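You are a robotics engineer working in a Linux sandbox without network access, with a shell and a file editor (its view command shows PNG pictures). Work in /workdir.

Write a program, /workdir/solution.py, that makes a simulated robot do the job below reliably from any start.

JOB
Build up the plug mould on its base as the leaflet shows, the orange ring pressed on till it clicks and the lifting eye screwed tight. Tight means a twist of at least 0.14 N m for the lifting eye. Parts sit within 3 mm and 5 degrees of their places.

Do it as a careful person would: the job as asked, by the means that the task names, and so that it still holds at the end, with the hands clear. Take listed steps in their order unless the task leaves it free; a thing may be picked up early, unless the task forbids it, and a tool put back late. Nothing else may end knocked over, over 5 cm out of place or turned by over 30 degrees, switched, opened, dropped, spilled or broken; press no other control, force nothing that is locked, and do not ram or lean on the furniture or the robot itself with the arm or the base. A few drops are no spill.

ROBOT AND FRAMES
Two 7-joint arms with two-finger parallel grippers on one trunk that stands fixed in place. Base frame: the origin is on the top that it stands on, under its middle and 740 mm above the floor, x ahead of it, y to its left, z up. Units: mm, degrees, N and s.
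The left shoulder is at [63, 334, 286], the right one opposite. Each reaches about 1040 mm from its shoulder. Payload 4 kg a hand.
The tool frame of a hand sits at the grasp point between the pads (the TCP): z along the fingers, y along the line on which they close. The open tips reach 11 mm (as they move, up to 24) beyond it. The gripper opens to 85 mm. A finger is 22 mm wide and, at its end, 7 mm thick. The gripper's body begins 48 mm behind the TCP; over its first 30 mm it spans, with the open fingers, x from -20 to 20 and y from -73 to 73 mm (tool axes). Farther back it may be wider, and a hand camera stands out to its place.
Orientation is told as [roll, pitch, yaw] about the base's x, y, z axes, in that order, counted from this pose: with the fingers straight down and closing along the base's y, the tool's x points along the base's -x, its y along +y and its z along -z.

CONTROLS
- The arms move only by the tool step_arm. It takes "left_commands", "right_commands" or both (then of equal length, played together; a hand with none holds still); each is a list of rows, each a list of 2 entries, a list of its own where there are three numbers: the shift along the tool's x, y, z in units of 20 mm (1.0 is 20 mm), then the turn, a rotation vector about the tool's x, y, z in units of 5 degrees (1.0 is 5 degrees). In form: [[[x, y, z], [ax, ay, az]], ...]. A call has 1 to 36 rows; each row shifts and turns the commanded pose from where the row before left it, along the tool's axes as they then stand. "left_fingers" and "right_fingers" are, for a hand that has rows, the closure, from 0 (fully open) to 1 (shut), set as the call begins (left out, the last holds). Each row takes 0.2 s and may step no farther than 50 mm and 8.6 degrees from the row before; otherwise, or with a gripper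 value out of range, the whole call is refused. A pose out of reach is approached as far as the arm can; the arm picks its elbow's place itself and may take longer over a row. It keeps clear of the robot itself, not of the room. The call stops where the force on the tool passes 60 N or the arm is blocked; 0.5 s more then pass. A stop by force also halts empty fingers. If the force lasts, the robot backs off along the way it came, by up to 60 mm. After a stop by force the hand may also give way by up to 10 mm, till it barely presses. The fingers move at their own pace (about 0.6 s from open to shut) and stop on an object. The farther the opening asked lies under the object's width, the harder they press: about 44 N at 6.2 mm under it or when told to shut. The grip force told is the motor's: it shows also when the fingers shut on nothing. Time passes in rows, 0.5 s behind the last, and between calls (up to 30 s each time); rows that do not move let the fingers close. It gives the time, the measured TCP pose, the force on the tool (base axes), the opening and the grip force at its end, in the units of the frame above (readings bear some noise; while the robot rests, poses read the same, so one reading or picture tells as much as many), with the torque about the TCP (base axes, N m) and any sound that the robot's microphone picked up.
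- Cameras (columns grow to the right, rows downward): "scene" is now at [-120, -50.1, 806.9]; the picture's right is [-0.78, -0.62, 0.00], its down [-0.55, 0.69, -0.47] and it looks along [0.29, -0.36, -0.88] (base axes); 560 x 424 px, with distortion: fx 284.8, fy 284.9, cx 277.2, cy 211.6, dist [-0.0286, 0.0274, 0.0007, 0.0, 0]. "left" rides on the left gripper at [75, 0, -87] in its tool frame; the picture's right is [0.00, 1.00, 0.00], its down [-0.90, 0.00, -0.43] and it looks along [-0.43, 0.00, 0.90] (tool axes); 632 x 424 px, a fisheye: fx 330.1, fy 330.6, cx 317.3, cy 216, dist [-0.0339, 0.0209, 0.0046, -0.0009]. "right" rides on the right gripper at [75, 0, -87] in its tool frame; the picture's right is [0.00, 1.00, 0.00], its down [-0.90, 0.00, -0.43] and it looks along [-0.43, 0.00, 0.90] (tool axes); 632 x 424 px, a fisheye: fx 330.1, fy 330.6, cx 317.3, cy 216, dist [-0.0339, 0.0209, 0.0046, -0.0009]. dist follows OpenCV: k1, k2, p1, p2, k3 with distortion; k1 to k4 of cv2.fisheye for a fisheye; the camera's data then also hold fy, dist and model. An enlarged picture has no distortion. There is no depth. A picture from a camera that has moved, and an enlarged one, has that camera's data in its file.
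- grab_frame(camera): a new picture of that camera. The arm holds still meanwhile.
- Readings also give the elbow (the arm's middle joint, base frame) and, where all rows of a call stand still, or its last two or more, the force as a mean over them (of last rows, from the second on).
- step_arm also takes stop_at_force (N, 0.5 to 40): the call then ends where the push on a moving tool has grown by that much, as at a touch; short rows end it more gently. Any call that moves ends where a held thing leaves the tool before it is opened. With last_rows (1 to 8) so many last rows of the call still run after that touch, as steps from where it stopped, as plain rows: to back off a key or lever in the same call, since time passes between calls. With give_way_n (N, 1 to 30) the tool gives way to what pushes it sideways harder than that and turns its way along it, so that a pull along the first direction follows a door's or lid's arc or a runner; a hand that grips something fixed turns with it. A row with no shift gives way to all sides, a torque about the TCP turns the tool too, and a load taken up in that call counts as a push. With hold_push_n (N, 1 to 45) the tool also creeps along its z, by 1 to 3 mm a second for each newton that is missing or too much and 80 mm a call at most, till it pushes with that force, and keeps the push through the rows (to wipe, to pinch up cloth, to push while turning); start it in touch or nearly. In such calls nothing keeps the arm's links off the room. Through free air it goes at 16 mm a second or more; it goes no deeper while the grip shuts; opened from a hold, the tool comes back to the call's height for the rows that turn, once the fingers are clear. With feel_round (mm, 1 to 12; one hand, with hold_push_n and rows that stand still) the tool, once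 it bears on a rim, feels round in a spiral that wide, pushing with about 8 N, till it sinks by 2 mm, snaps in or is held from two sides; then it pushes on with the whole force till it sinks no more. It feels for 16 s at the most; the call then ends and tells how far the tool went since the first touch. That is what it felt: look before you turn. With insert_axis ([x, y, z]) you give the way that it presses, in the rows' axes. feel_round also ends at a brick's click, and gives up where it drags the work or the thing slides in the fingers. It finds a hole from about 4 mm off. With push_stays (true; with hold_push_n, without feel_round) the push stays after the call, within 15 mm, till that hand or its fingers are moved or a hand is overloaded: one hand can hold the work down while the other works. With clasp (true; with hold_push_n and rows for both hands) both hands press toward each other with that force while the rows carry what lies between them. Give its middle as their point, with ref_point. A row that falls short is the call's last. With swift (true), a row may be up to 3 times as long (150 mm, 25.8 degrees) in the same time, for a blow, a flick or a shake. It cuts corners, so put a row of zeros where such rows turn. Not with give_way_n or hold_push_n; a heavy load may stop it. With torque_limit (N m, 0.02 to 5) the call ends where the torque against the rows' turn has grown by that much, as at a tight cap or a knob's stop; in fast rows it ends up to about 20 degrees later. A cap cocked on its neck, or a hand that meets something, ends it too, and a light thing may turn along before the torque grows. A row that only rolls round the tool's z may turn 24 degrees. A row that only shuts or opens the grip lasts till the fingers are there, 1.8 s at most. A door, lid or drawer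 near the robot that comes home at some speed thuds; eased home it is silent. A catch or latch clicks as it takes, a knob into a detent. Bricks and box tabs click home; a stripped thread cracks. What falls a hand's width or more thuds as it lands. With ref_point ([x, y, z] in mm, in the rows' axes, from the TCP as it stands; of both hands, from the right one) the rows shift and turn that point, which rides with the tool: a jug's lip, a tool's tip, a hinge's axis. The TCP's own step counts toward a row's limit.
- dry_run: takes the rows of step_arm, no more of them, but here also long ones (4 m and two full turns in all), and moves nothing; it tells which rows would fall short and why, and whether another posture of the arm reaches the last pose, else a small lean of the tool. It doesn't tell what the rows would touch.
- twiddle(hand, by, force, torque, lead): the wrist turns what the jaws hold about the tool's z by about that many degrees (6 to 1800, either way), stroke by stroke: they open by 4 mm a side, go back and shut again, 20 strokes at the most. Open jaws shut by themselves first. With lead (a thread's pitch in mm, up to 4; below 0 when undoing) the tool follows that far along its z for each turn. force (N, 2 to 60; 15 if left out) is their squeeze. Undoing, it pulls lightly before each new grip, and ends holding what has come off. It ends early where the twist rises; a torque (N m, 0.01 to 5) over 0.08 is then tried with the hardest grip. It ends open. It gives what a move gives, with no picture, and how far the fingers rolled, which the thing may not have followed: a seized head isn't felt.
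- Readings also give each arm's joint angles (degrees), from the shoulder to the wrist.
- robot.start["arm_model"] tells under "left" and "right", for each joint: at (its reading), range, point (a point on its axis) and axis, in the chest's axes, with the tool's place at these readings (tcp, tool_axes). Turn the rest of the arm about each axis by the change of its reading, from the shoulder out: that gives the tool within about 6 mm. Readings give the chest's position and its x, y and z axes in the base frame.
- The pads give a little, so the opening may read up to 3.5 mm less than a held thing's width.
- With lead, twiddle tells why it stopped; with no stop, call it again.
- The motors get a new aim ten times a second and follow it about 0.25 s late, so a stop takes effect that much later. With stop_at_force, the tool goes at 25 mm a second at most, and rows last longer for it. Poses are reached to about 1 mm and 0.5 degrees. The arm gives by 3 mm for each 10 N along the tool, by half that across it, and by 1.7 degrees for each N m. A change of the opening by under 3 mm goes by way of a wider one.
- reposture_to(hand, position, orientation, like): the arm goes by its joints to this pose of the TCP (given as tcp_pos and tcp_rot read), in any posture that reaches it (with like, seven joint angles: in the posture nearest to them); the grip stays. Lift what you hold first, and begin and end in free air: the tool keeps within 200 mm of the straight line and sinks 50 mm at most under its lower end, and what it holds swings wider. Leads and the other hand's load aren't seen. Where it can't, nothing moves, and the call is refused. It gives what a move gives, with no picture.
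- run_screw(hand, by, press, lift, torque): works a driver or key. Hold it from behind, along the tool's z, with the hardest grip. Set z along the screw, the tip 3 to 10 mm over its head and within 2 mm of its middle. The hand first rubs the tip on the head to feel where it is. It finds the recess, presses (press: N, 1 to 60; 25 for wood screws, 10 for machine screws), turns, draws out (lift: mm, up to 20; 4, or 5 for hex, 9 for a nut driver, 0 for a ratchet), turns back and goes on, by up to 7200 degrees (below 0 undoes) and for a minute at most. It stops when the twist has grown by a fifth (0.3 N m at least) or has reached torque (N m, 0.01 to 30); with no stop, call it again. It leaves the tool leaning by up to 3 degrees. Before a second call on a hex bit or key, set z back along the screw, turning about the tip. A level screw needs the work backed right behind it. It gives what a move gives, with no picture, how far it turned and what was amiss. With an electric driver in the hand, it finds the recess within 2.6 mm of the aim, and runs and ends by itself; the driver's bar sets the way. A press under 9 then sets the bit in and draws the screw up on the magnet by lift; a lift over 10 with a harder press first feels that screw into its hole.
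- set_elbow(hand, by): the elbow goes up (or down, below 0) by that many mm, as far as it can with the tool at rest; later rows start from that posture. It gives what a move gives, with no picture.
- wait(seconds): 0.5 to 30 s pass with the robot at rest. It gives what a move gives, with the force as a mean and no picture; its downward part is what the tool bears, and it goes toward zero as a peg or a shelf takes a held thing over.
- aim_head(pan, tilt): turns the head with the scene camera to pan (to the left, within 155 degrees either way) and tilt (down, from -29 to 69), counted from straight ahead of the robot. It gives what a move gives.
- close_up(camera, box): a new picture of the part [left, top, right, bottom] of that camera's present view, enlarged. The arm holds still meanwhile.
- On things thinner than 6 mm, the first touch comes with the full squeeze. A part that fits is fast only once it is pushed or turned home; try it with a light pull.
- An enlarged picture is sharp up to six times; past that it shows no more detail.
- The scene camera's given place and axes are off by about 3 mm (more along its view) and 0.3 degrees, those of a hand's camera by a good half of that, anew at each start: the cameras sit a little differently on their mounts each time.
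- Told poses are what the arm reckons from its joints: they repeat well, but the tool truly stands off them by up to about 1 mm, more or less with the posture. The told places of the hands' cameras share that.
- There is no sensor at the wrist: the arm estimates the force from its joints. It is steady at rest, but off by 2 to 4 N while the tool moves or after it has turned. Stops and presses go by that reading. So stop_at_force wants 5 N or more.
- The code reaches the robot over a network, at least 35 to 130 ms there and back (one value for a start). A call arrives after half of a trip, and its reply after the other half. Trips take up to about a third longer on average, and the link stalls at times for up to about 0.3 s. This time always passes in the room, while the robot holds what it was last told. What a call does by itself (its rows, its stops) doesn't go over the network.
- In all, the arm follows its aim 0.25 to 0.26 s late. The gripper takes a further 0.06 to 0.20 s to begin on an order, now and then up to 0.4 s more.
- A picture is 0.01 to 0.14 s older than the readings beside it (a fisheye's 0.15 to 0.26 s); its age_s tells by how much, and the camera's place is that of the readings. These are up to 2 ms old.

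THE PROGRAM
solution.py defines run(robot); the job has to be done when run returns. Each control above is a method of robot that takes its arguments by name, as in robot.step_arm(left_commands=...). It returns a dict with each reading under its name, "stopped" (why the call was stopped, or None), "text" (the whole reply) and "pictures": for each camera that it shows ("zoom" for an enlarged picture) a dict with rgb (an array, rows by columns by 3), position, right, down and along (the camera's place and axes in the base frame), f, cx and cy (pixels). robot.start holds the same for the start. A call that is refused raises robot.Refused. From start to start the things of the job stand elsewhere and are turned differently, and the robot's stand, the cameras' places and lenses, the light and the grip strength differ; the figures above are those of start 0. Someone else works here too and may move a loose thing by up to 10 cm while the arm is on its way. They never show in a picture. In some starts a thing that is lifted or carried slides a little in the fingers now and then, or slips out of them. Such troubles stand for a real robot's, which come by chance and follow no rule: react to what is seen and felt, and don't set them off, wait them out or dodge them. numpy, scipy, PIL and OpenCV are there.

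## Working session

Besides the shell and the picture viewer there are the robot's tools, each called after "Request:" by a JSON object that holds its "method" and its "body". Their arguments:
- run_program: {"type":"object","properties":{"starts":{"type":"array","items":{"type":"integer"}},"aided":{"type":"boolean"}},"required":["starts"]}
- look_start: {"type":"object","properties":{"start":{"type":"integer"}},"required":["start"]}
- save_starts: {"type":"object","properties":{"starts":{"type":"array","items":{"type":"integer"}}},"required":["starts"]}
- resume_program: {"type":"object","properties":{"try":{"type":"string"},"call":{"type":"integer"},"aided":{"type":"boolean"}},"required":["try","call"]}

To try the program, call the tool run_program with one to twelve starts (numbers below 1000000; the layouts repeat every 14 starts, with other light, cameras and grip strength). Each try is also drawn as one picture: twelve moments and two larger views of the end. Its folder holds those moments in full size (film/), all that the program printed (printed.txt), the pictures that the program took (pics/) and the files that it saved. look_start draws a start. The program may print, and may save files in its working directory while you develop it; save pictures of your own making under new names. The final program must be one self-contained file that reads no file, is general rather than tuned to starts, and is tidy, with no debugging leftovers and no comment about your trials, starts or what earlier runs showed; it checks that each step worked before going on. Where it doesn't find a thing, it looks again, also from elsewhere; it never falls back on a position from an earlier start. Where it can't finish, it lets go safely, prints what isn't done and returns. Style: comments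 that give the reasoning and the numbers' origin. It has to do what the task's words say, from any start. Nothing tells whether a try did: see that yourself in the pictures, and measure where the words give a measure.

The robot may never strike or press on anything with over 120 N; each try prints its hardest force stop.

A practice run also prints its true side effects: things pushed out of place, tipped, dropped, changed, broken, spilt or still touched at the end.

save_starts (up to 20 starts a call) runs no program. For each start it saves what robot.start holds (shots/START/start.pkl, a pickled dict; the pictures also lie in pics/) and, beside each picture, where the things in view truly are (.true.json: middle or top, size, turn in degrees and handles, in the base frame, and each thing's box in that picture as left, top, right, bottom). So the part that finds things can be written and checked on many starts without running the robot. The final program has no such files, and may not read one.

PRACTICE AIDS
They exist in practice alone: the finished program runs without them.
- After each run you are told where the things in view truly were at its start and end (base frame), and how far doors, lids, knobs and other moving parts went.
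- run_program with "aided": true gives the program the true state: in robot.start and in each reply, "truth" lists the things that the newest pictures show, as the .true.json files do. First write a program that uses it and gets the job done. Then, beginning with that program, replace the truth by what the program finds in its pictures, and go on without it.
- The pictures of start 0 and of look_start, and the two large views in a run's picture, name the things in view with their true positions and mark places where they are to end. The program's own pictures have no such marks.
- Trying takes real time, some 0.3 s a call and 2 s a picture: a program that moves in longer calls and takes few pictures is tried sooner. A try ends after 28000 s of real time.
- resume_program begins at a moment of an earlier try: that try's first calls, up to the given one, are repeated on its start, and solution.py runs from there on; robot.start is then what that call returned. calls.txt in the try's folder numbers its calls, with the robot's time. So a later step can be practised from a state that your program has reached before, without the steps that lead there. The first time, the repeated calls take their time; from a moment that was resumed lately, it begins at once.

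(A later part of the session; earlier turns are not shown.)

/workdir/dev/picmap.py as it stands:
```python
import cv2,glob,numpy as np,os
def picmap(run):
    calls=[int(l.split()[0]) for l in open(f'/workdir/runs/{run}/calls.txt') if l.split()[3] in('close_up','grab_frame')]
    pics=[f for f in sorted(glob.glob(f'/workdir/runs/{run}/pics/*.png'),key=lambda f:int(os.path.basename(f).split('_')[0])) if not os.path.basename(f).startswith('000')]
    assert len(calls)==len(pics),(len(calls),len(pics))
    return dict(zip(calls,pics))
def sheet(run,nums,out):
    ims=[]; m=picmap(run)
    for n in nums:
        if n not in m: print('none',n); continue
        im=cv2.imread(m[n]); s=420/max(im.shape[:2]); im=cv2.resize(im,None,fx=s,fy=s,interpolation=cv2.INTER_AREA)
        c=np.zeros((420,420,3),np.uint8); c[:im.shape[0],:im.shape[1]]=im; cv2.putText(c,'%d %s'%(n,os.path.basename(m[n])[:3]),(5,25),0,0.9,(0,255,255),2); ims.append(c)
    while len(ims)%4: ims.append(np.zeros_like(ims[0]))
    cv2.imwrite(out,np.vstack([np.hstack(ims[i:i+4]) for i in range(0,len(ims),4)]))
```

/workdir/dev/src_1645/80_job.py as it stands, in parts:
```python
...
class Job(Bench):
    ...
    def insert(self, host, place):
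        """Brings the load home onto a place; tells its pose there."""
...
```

View /workdir/dev/s68.png

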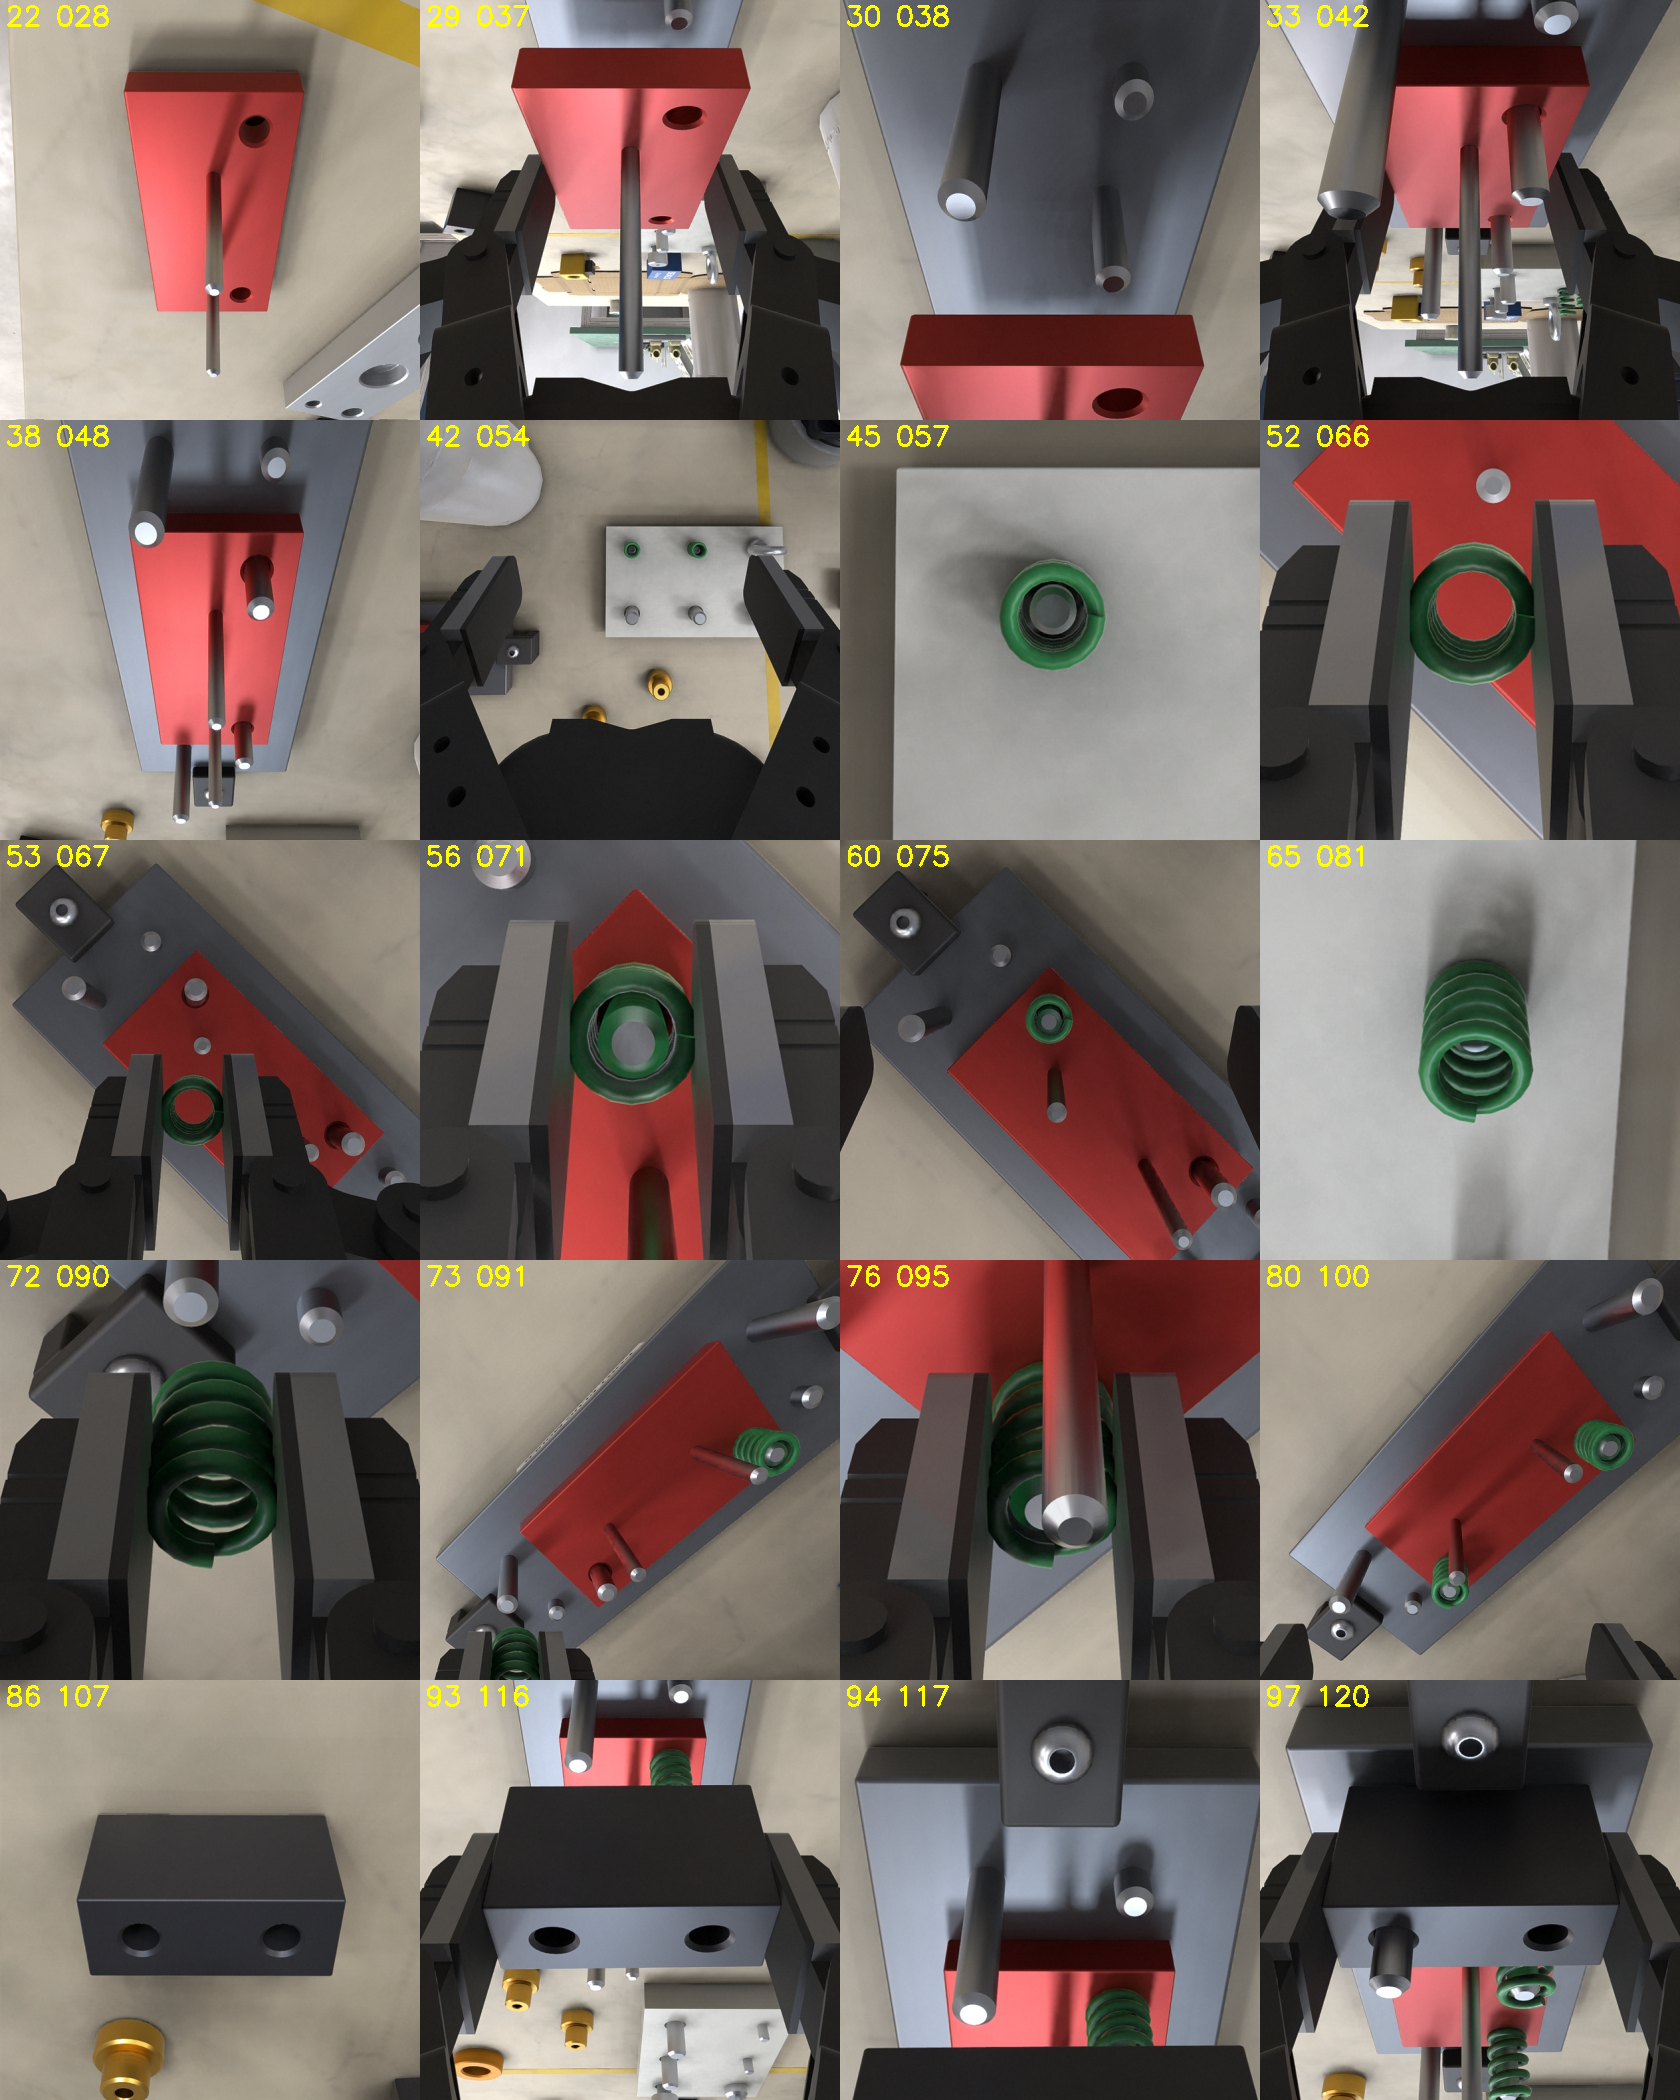

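View /workdir/dev/s72.png

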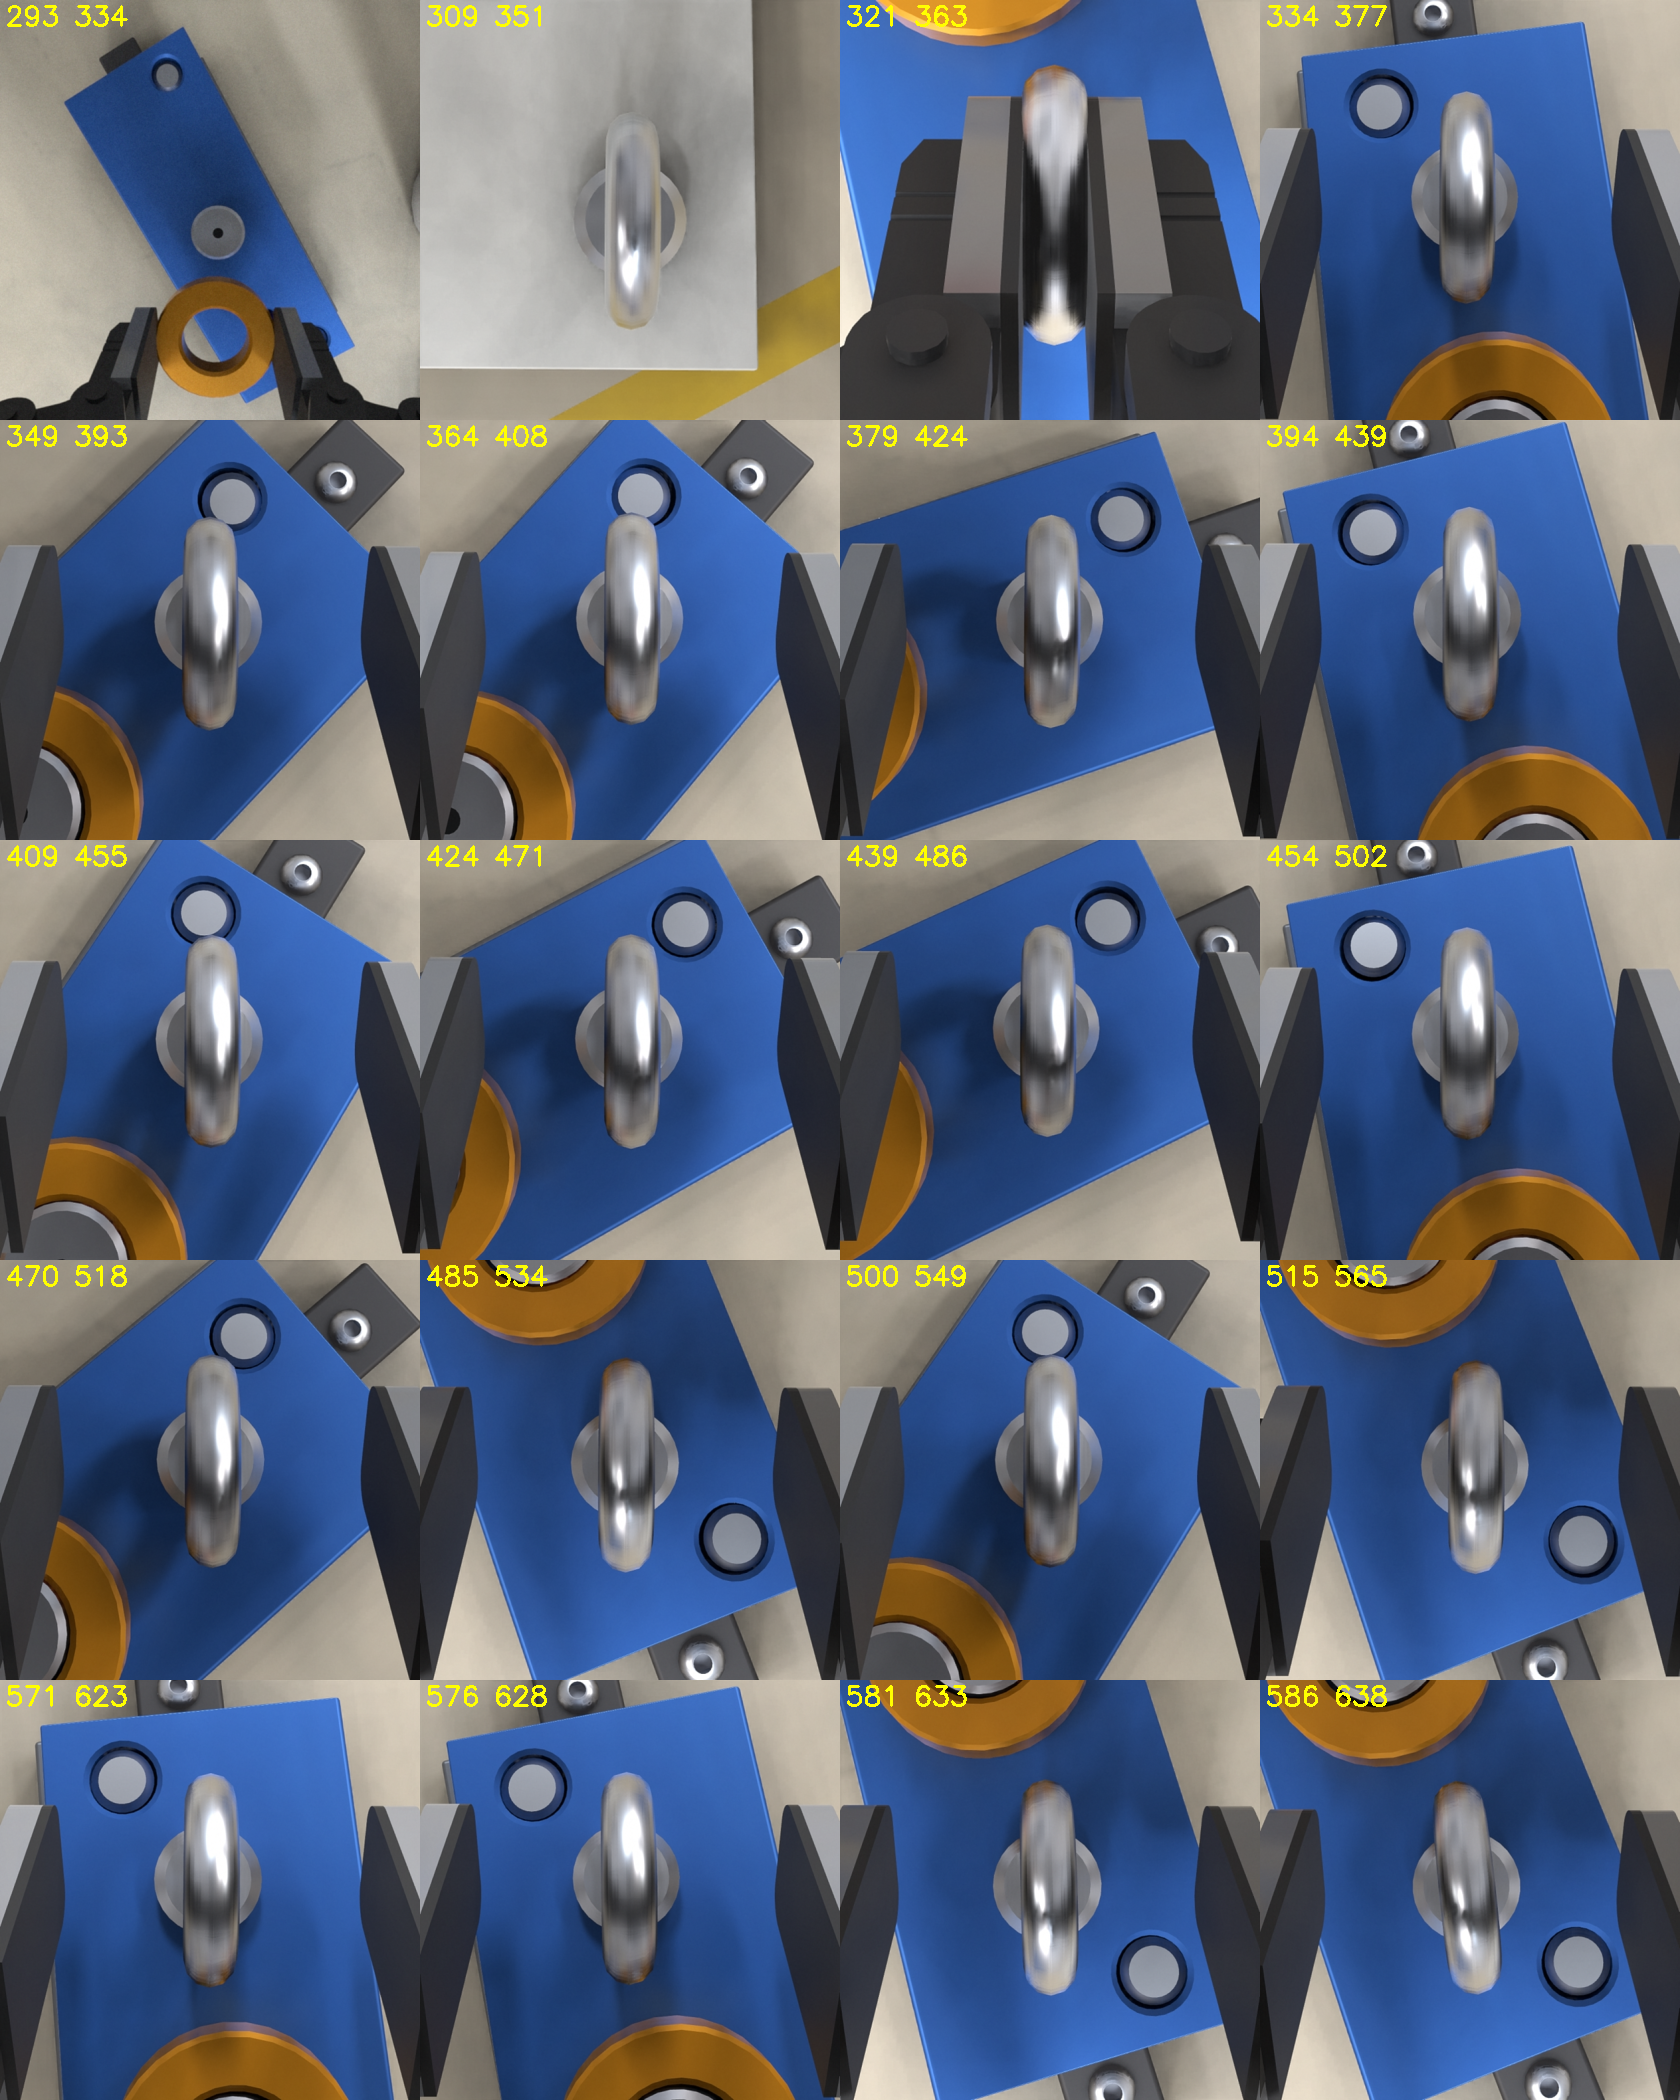

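```bash
cd /workdir && python3 - <<'EOF'
import sys; sys.path.insert(0,'dev')
from picmap import *
for s in (71,75):
    run=f'038_start{s}'
    m=picmap(run); ks=[k for k in sorted(m) if k>18][:100]
    ims=[]
    for n in ks:
        im=cv2.imread(m[n]); sc=160/max(im.shape[:2]); im=cv2.resize(im,None,fx=sc,fy=sc,interpolation=cv2.INTER_AREA)
        c=np.zeros((160,160,3),np.uint8); c[:im.shape[0],:im.shape[1]]=im; cv2.putText(c,'%d'%n,(3,14),0,0.5,(0,255,255),1); ims.append(c)
    while len(ims)%11: ims.append(np.zeros_like(ims[0]))
    cv2.imwrite(f'dev/s{s}.png',np.vstack([np.hstack(ims[i:i+11]) for i in range(0,len(ims),11)]))
EOF
cat runs/038_start*/printed.txt | sort | uniq -c
```

```text
     12 The mould is built up, the ring has clicked and the eye is tight.
      3 Trying again: the part has slipped out of the fingers
```

View /workdir/dev/s71.png

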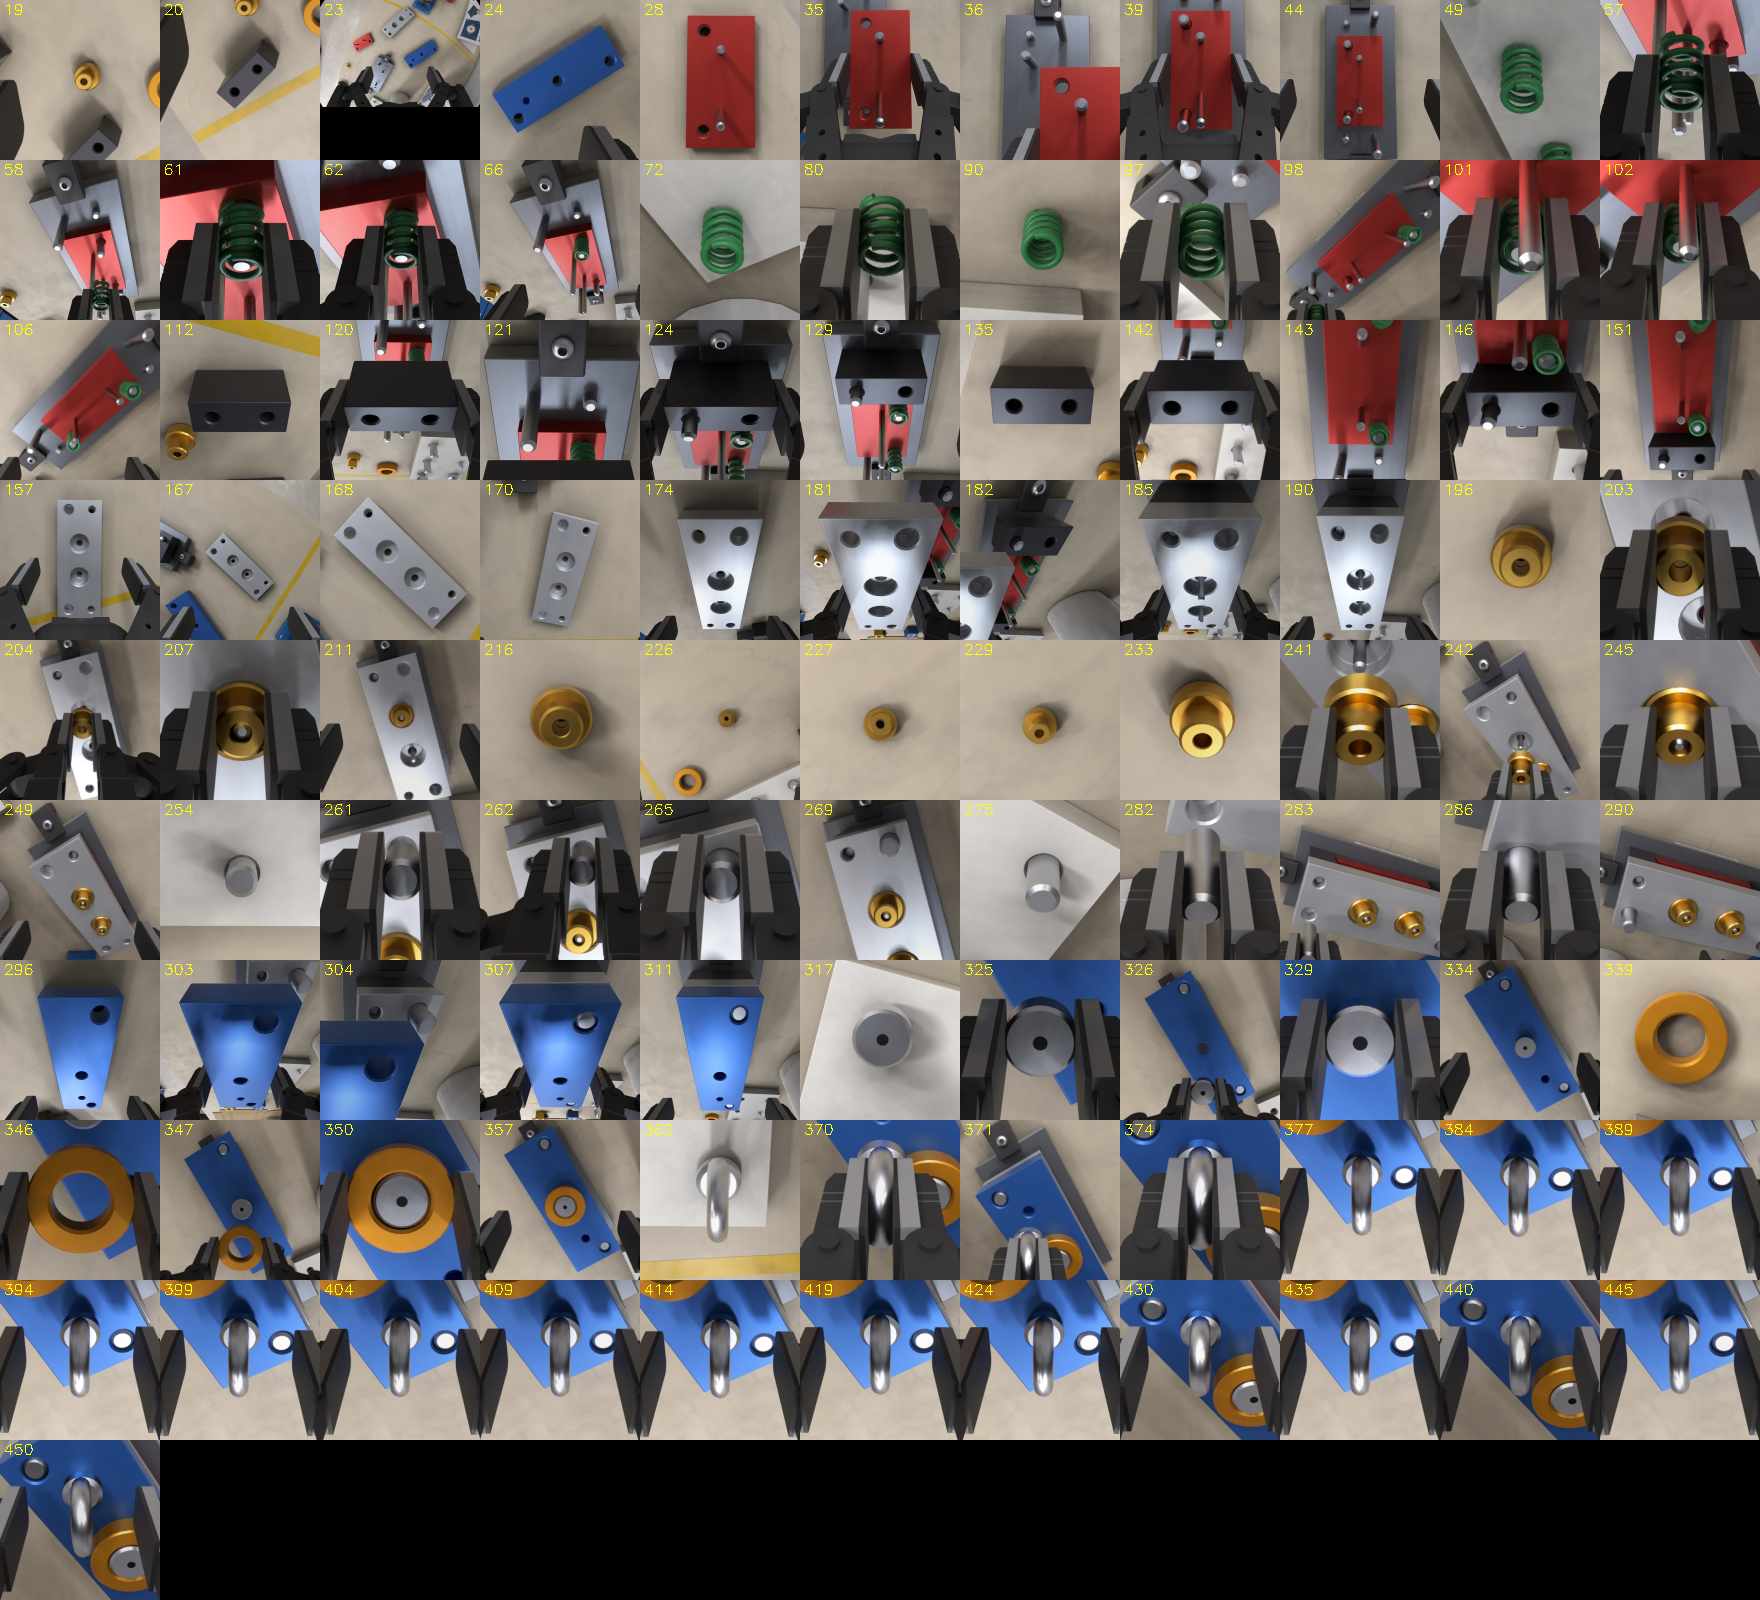

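View /workdir/dev/s75.png

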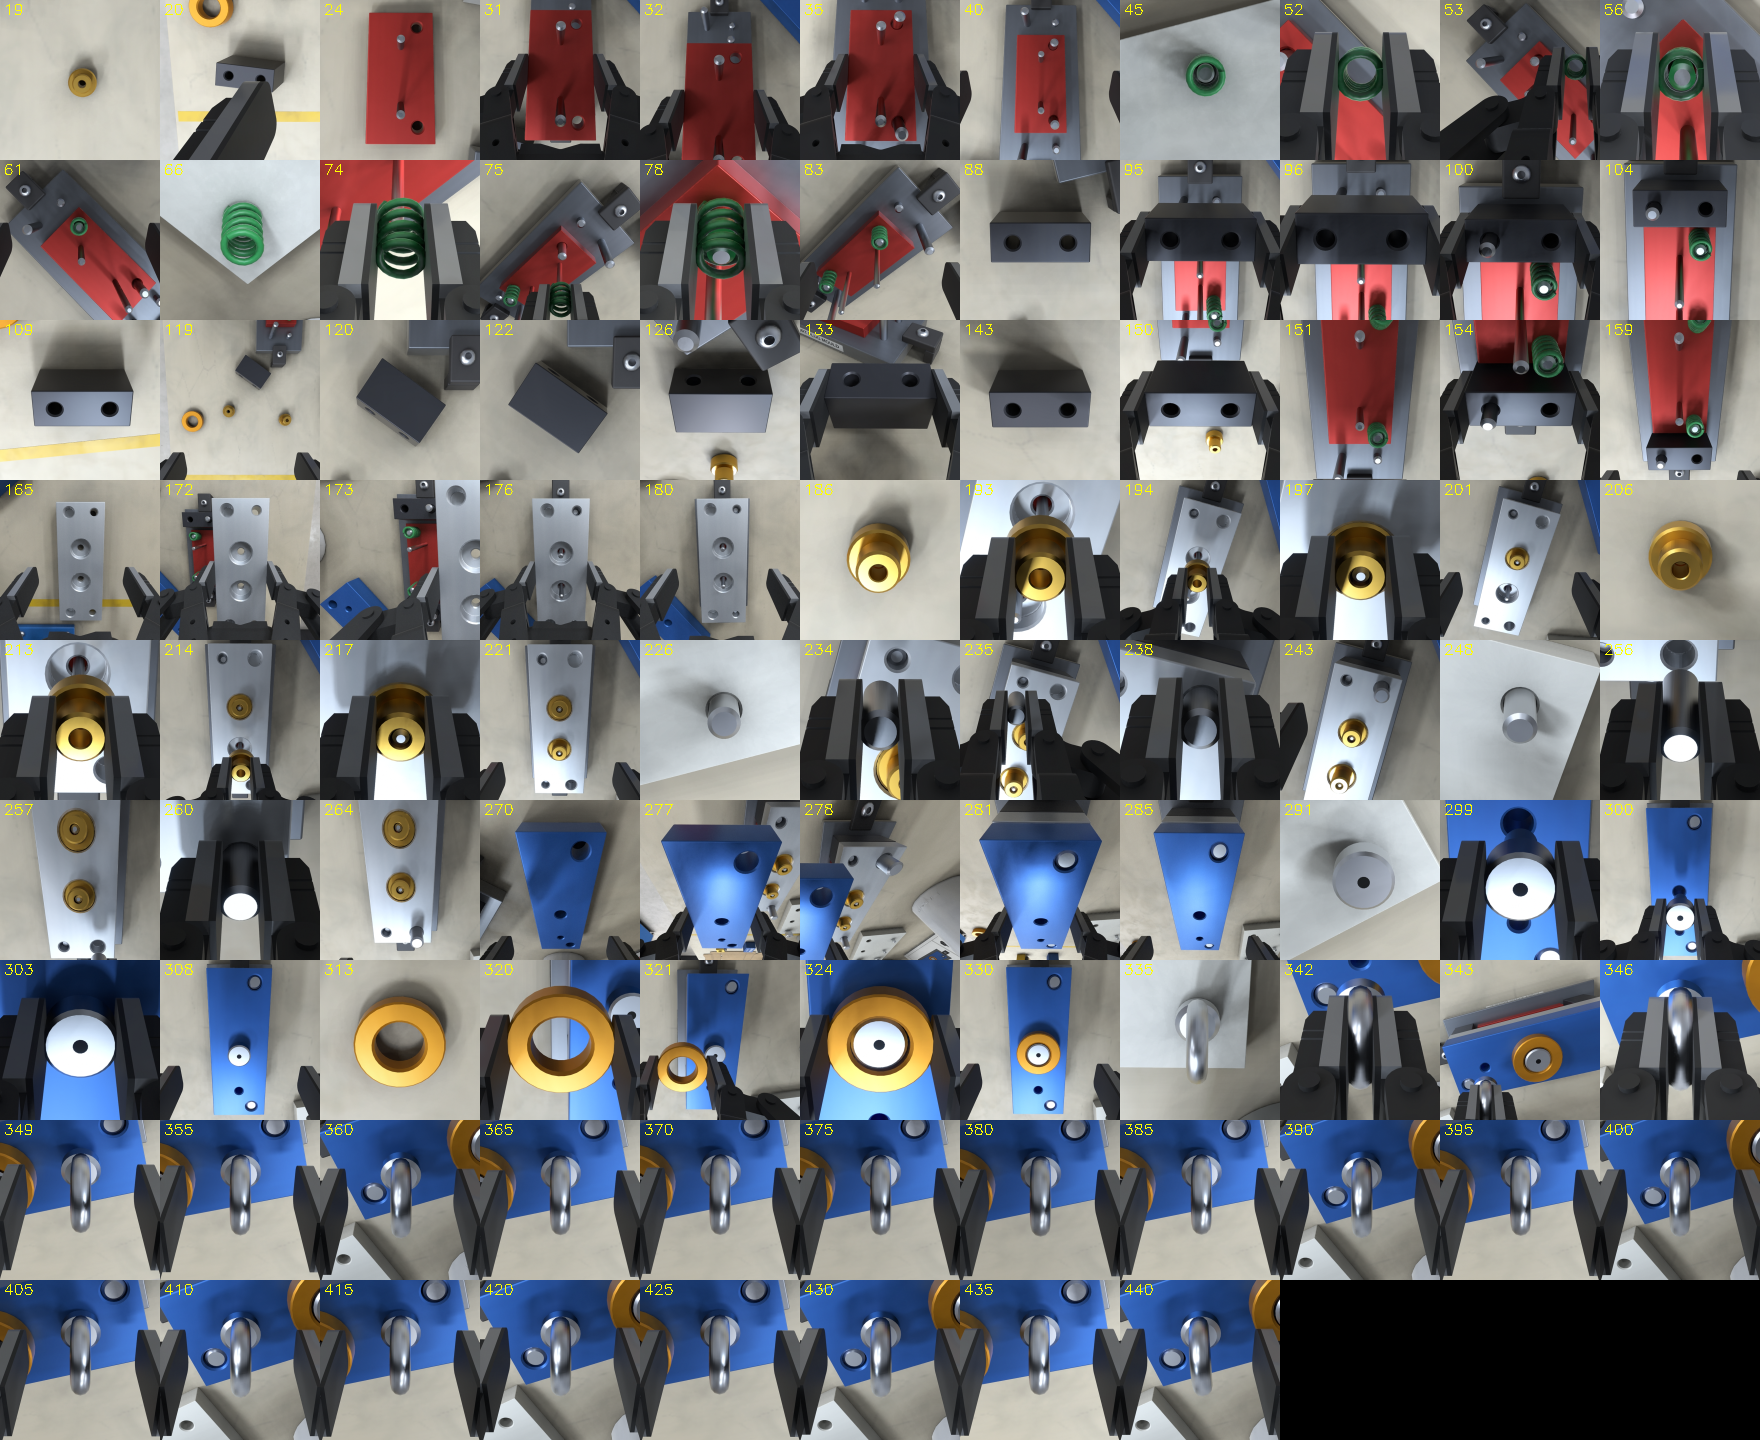

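```bash
cd /workdir && cmp solution.py runs/038_start76/solution.py && echo same-as-tested && grep -n -E "^(import|from) " solution.py && echo "-- file access:" && grep -n -E "open\(|pickle|np\.load|imread|imwrite|\.save\(|os\.|truth" solution.py; echo "-- trial words:"; grep -n -i -E "\b(trial|trials|tries|starts|practice|debug|todo|earlier|run 0)\b" solution.py; echo "-- prints:"; grep -n "print(" solution.py; sed -n 1,40p solution.py
```

```text
same-as-tested
9:import collections
10:import copy
11:import functools
12:import itertools
14:import cv2
15:import numpy as np
16:from scipy.fft import fft2, ifft2
17:from scipy.spatial.transform import Rotation
-- file access:
-- trial words:
248:        starts, seen = points.copy(), np.ones(len(points), bool)
253:            starts[inside] += share[:, None] * ray
254:            seen[inside] = (share > 0) & (norm(starts[inside, :2] - mouth[:, :2]) < mouth[:, 3])
255:        return seen & ~self.hides(starts, eye)
-- prints:
1643:                print(f"Looking from elsewhere: {trouble}")
2385:                print(f"Trying again: {trouble}")
2408:                print(f"While clearing the hands: {trouble}")
2417:        print("The mould is built up, the ring has clicked and the eye is tight.")
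2419:        print(f"Stopped, as {trouble}. Not put on: {', '.join(part.name for part in job.parts)}.")
"""Builds up the plug mould on its base, in the order of the leaflet.

Every part is found by fitting its edges to pictures of the hand cameras. For each
part an arm and a lean of the gripper are planned that reach both the part and its
place. The part is measured again in the fingers, lowered onto its place by feel,
and then looked at. One that slips out is sought and set upright, after it has been
dragged into the open if need be. Units are mm, degrees and N; poses are 4 x 4 matrices.
"""
import collections
import copy
import functools
import itertools

import cv2
import numpy as np
from scipy.fft import fft2, ifft2
from scipy.spatial.transform import Rotation


# ---------------------------------------------------------------- poses

def pose(xyz=(0, 0, 0), rot=None):
    T = np.eye(4)
    T[:3, 3] = xyz
    if rot is not None:
        T[:3, :3] = rot
    return T


def turn(vector):
    """Rotation matrix of a rotation vector in degrees."""
    return cv2.Rodrigues(np.radians(np.asarray(vector, float)))[0]


def turn_of(R):
    return Rotation.from_matrix(R[:3, :3]).as_rotvec(degrees=True)


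def flat(x, y, z=0.0, yaw=0.0):
    """An upright pose."""
```

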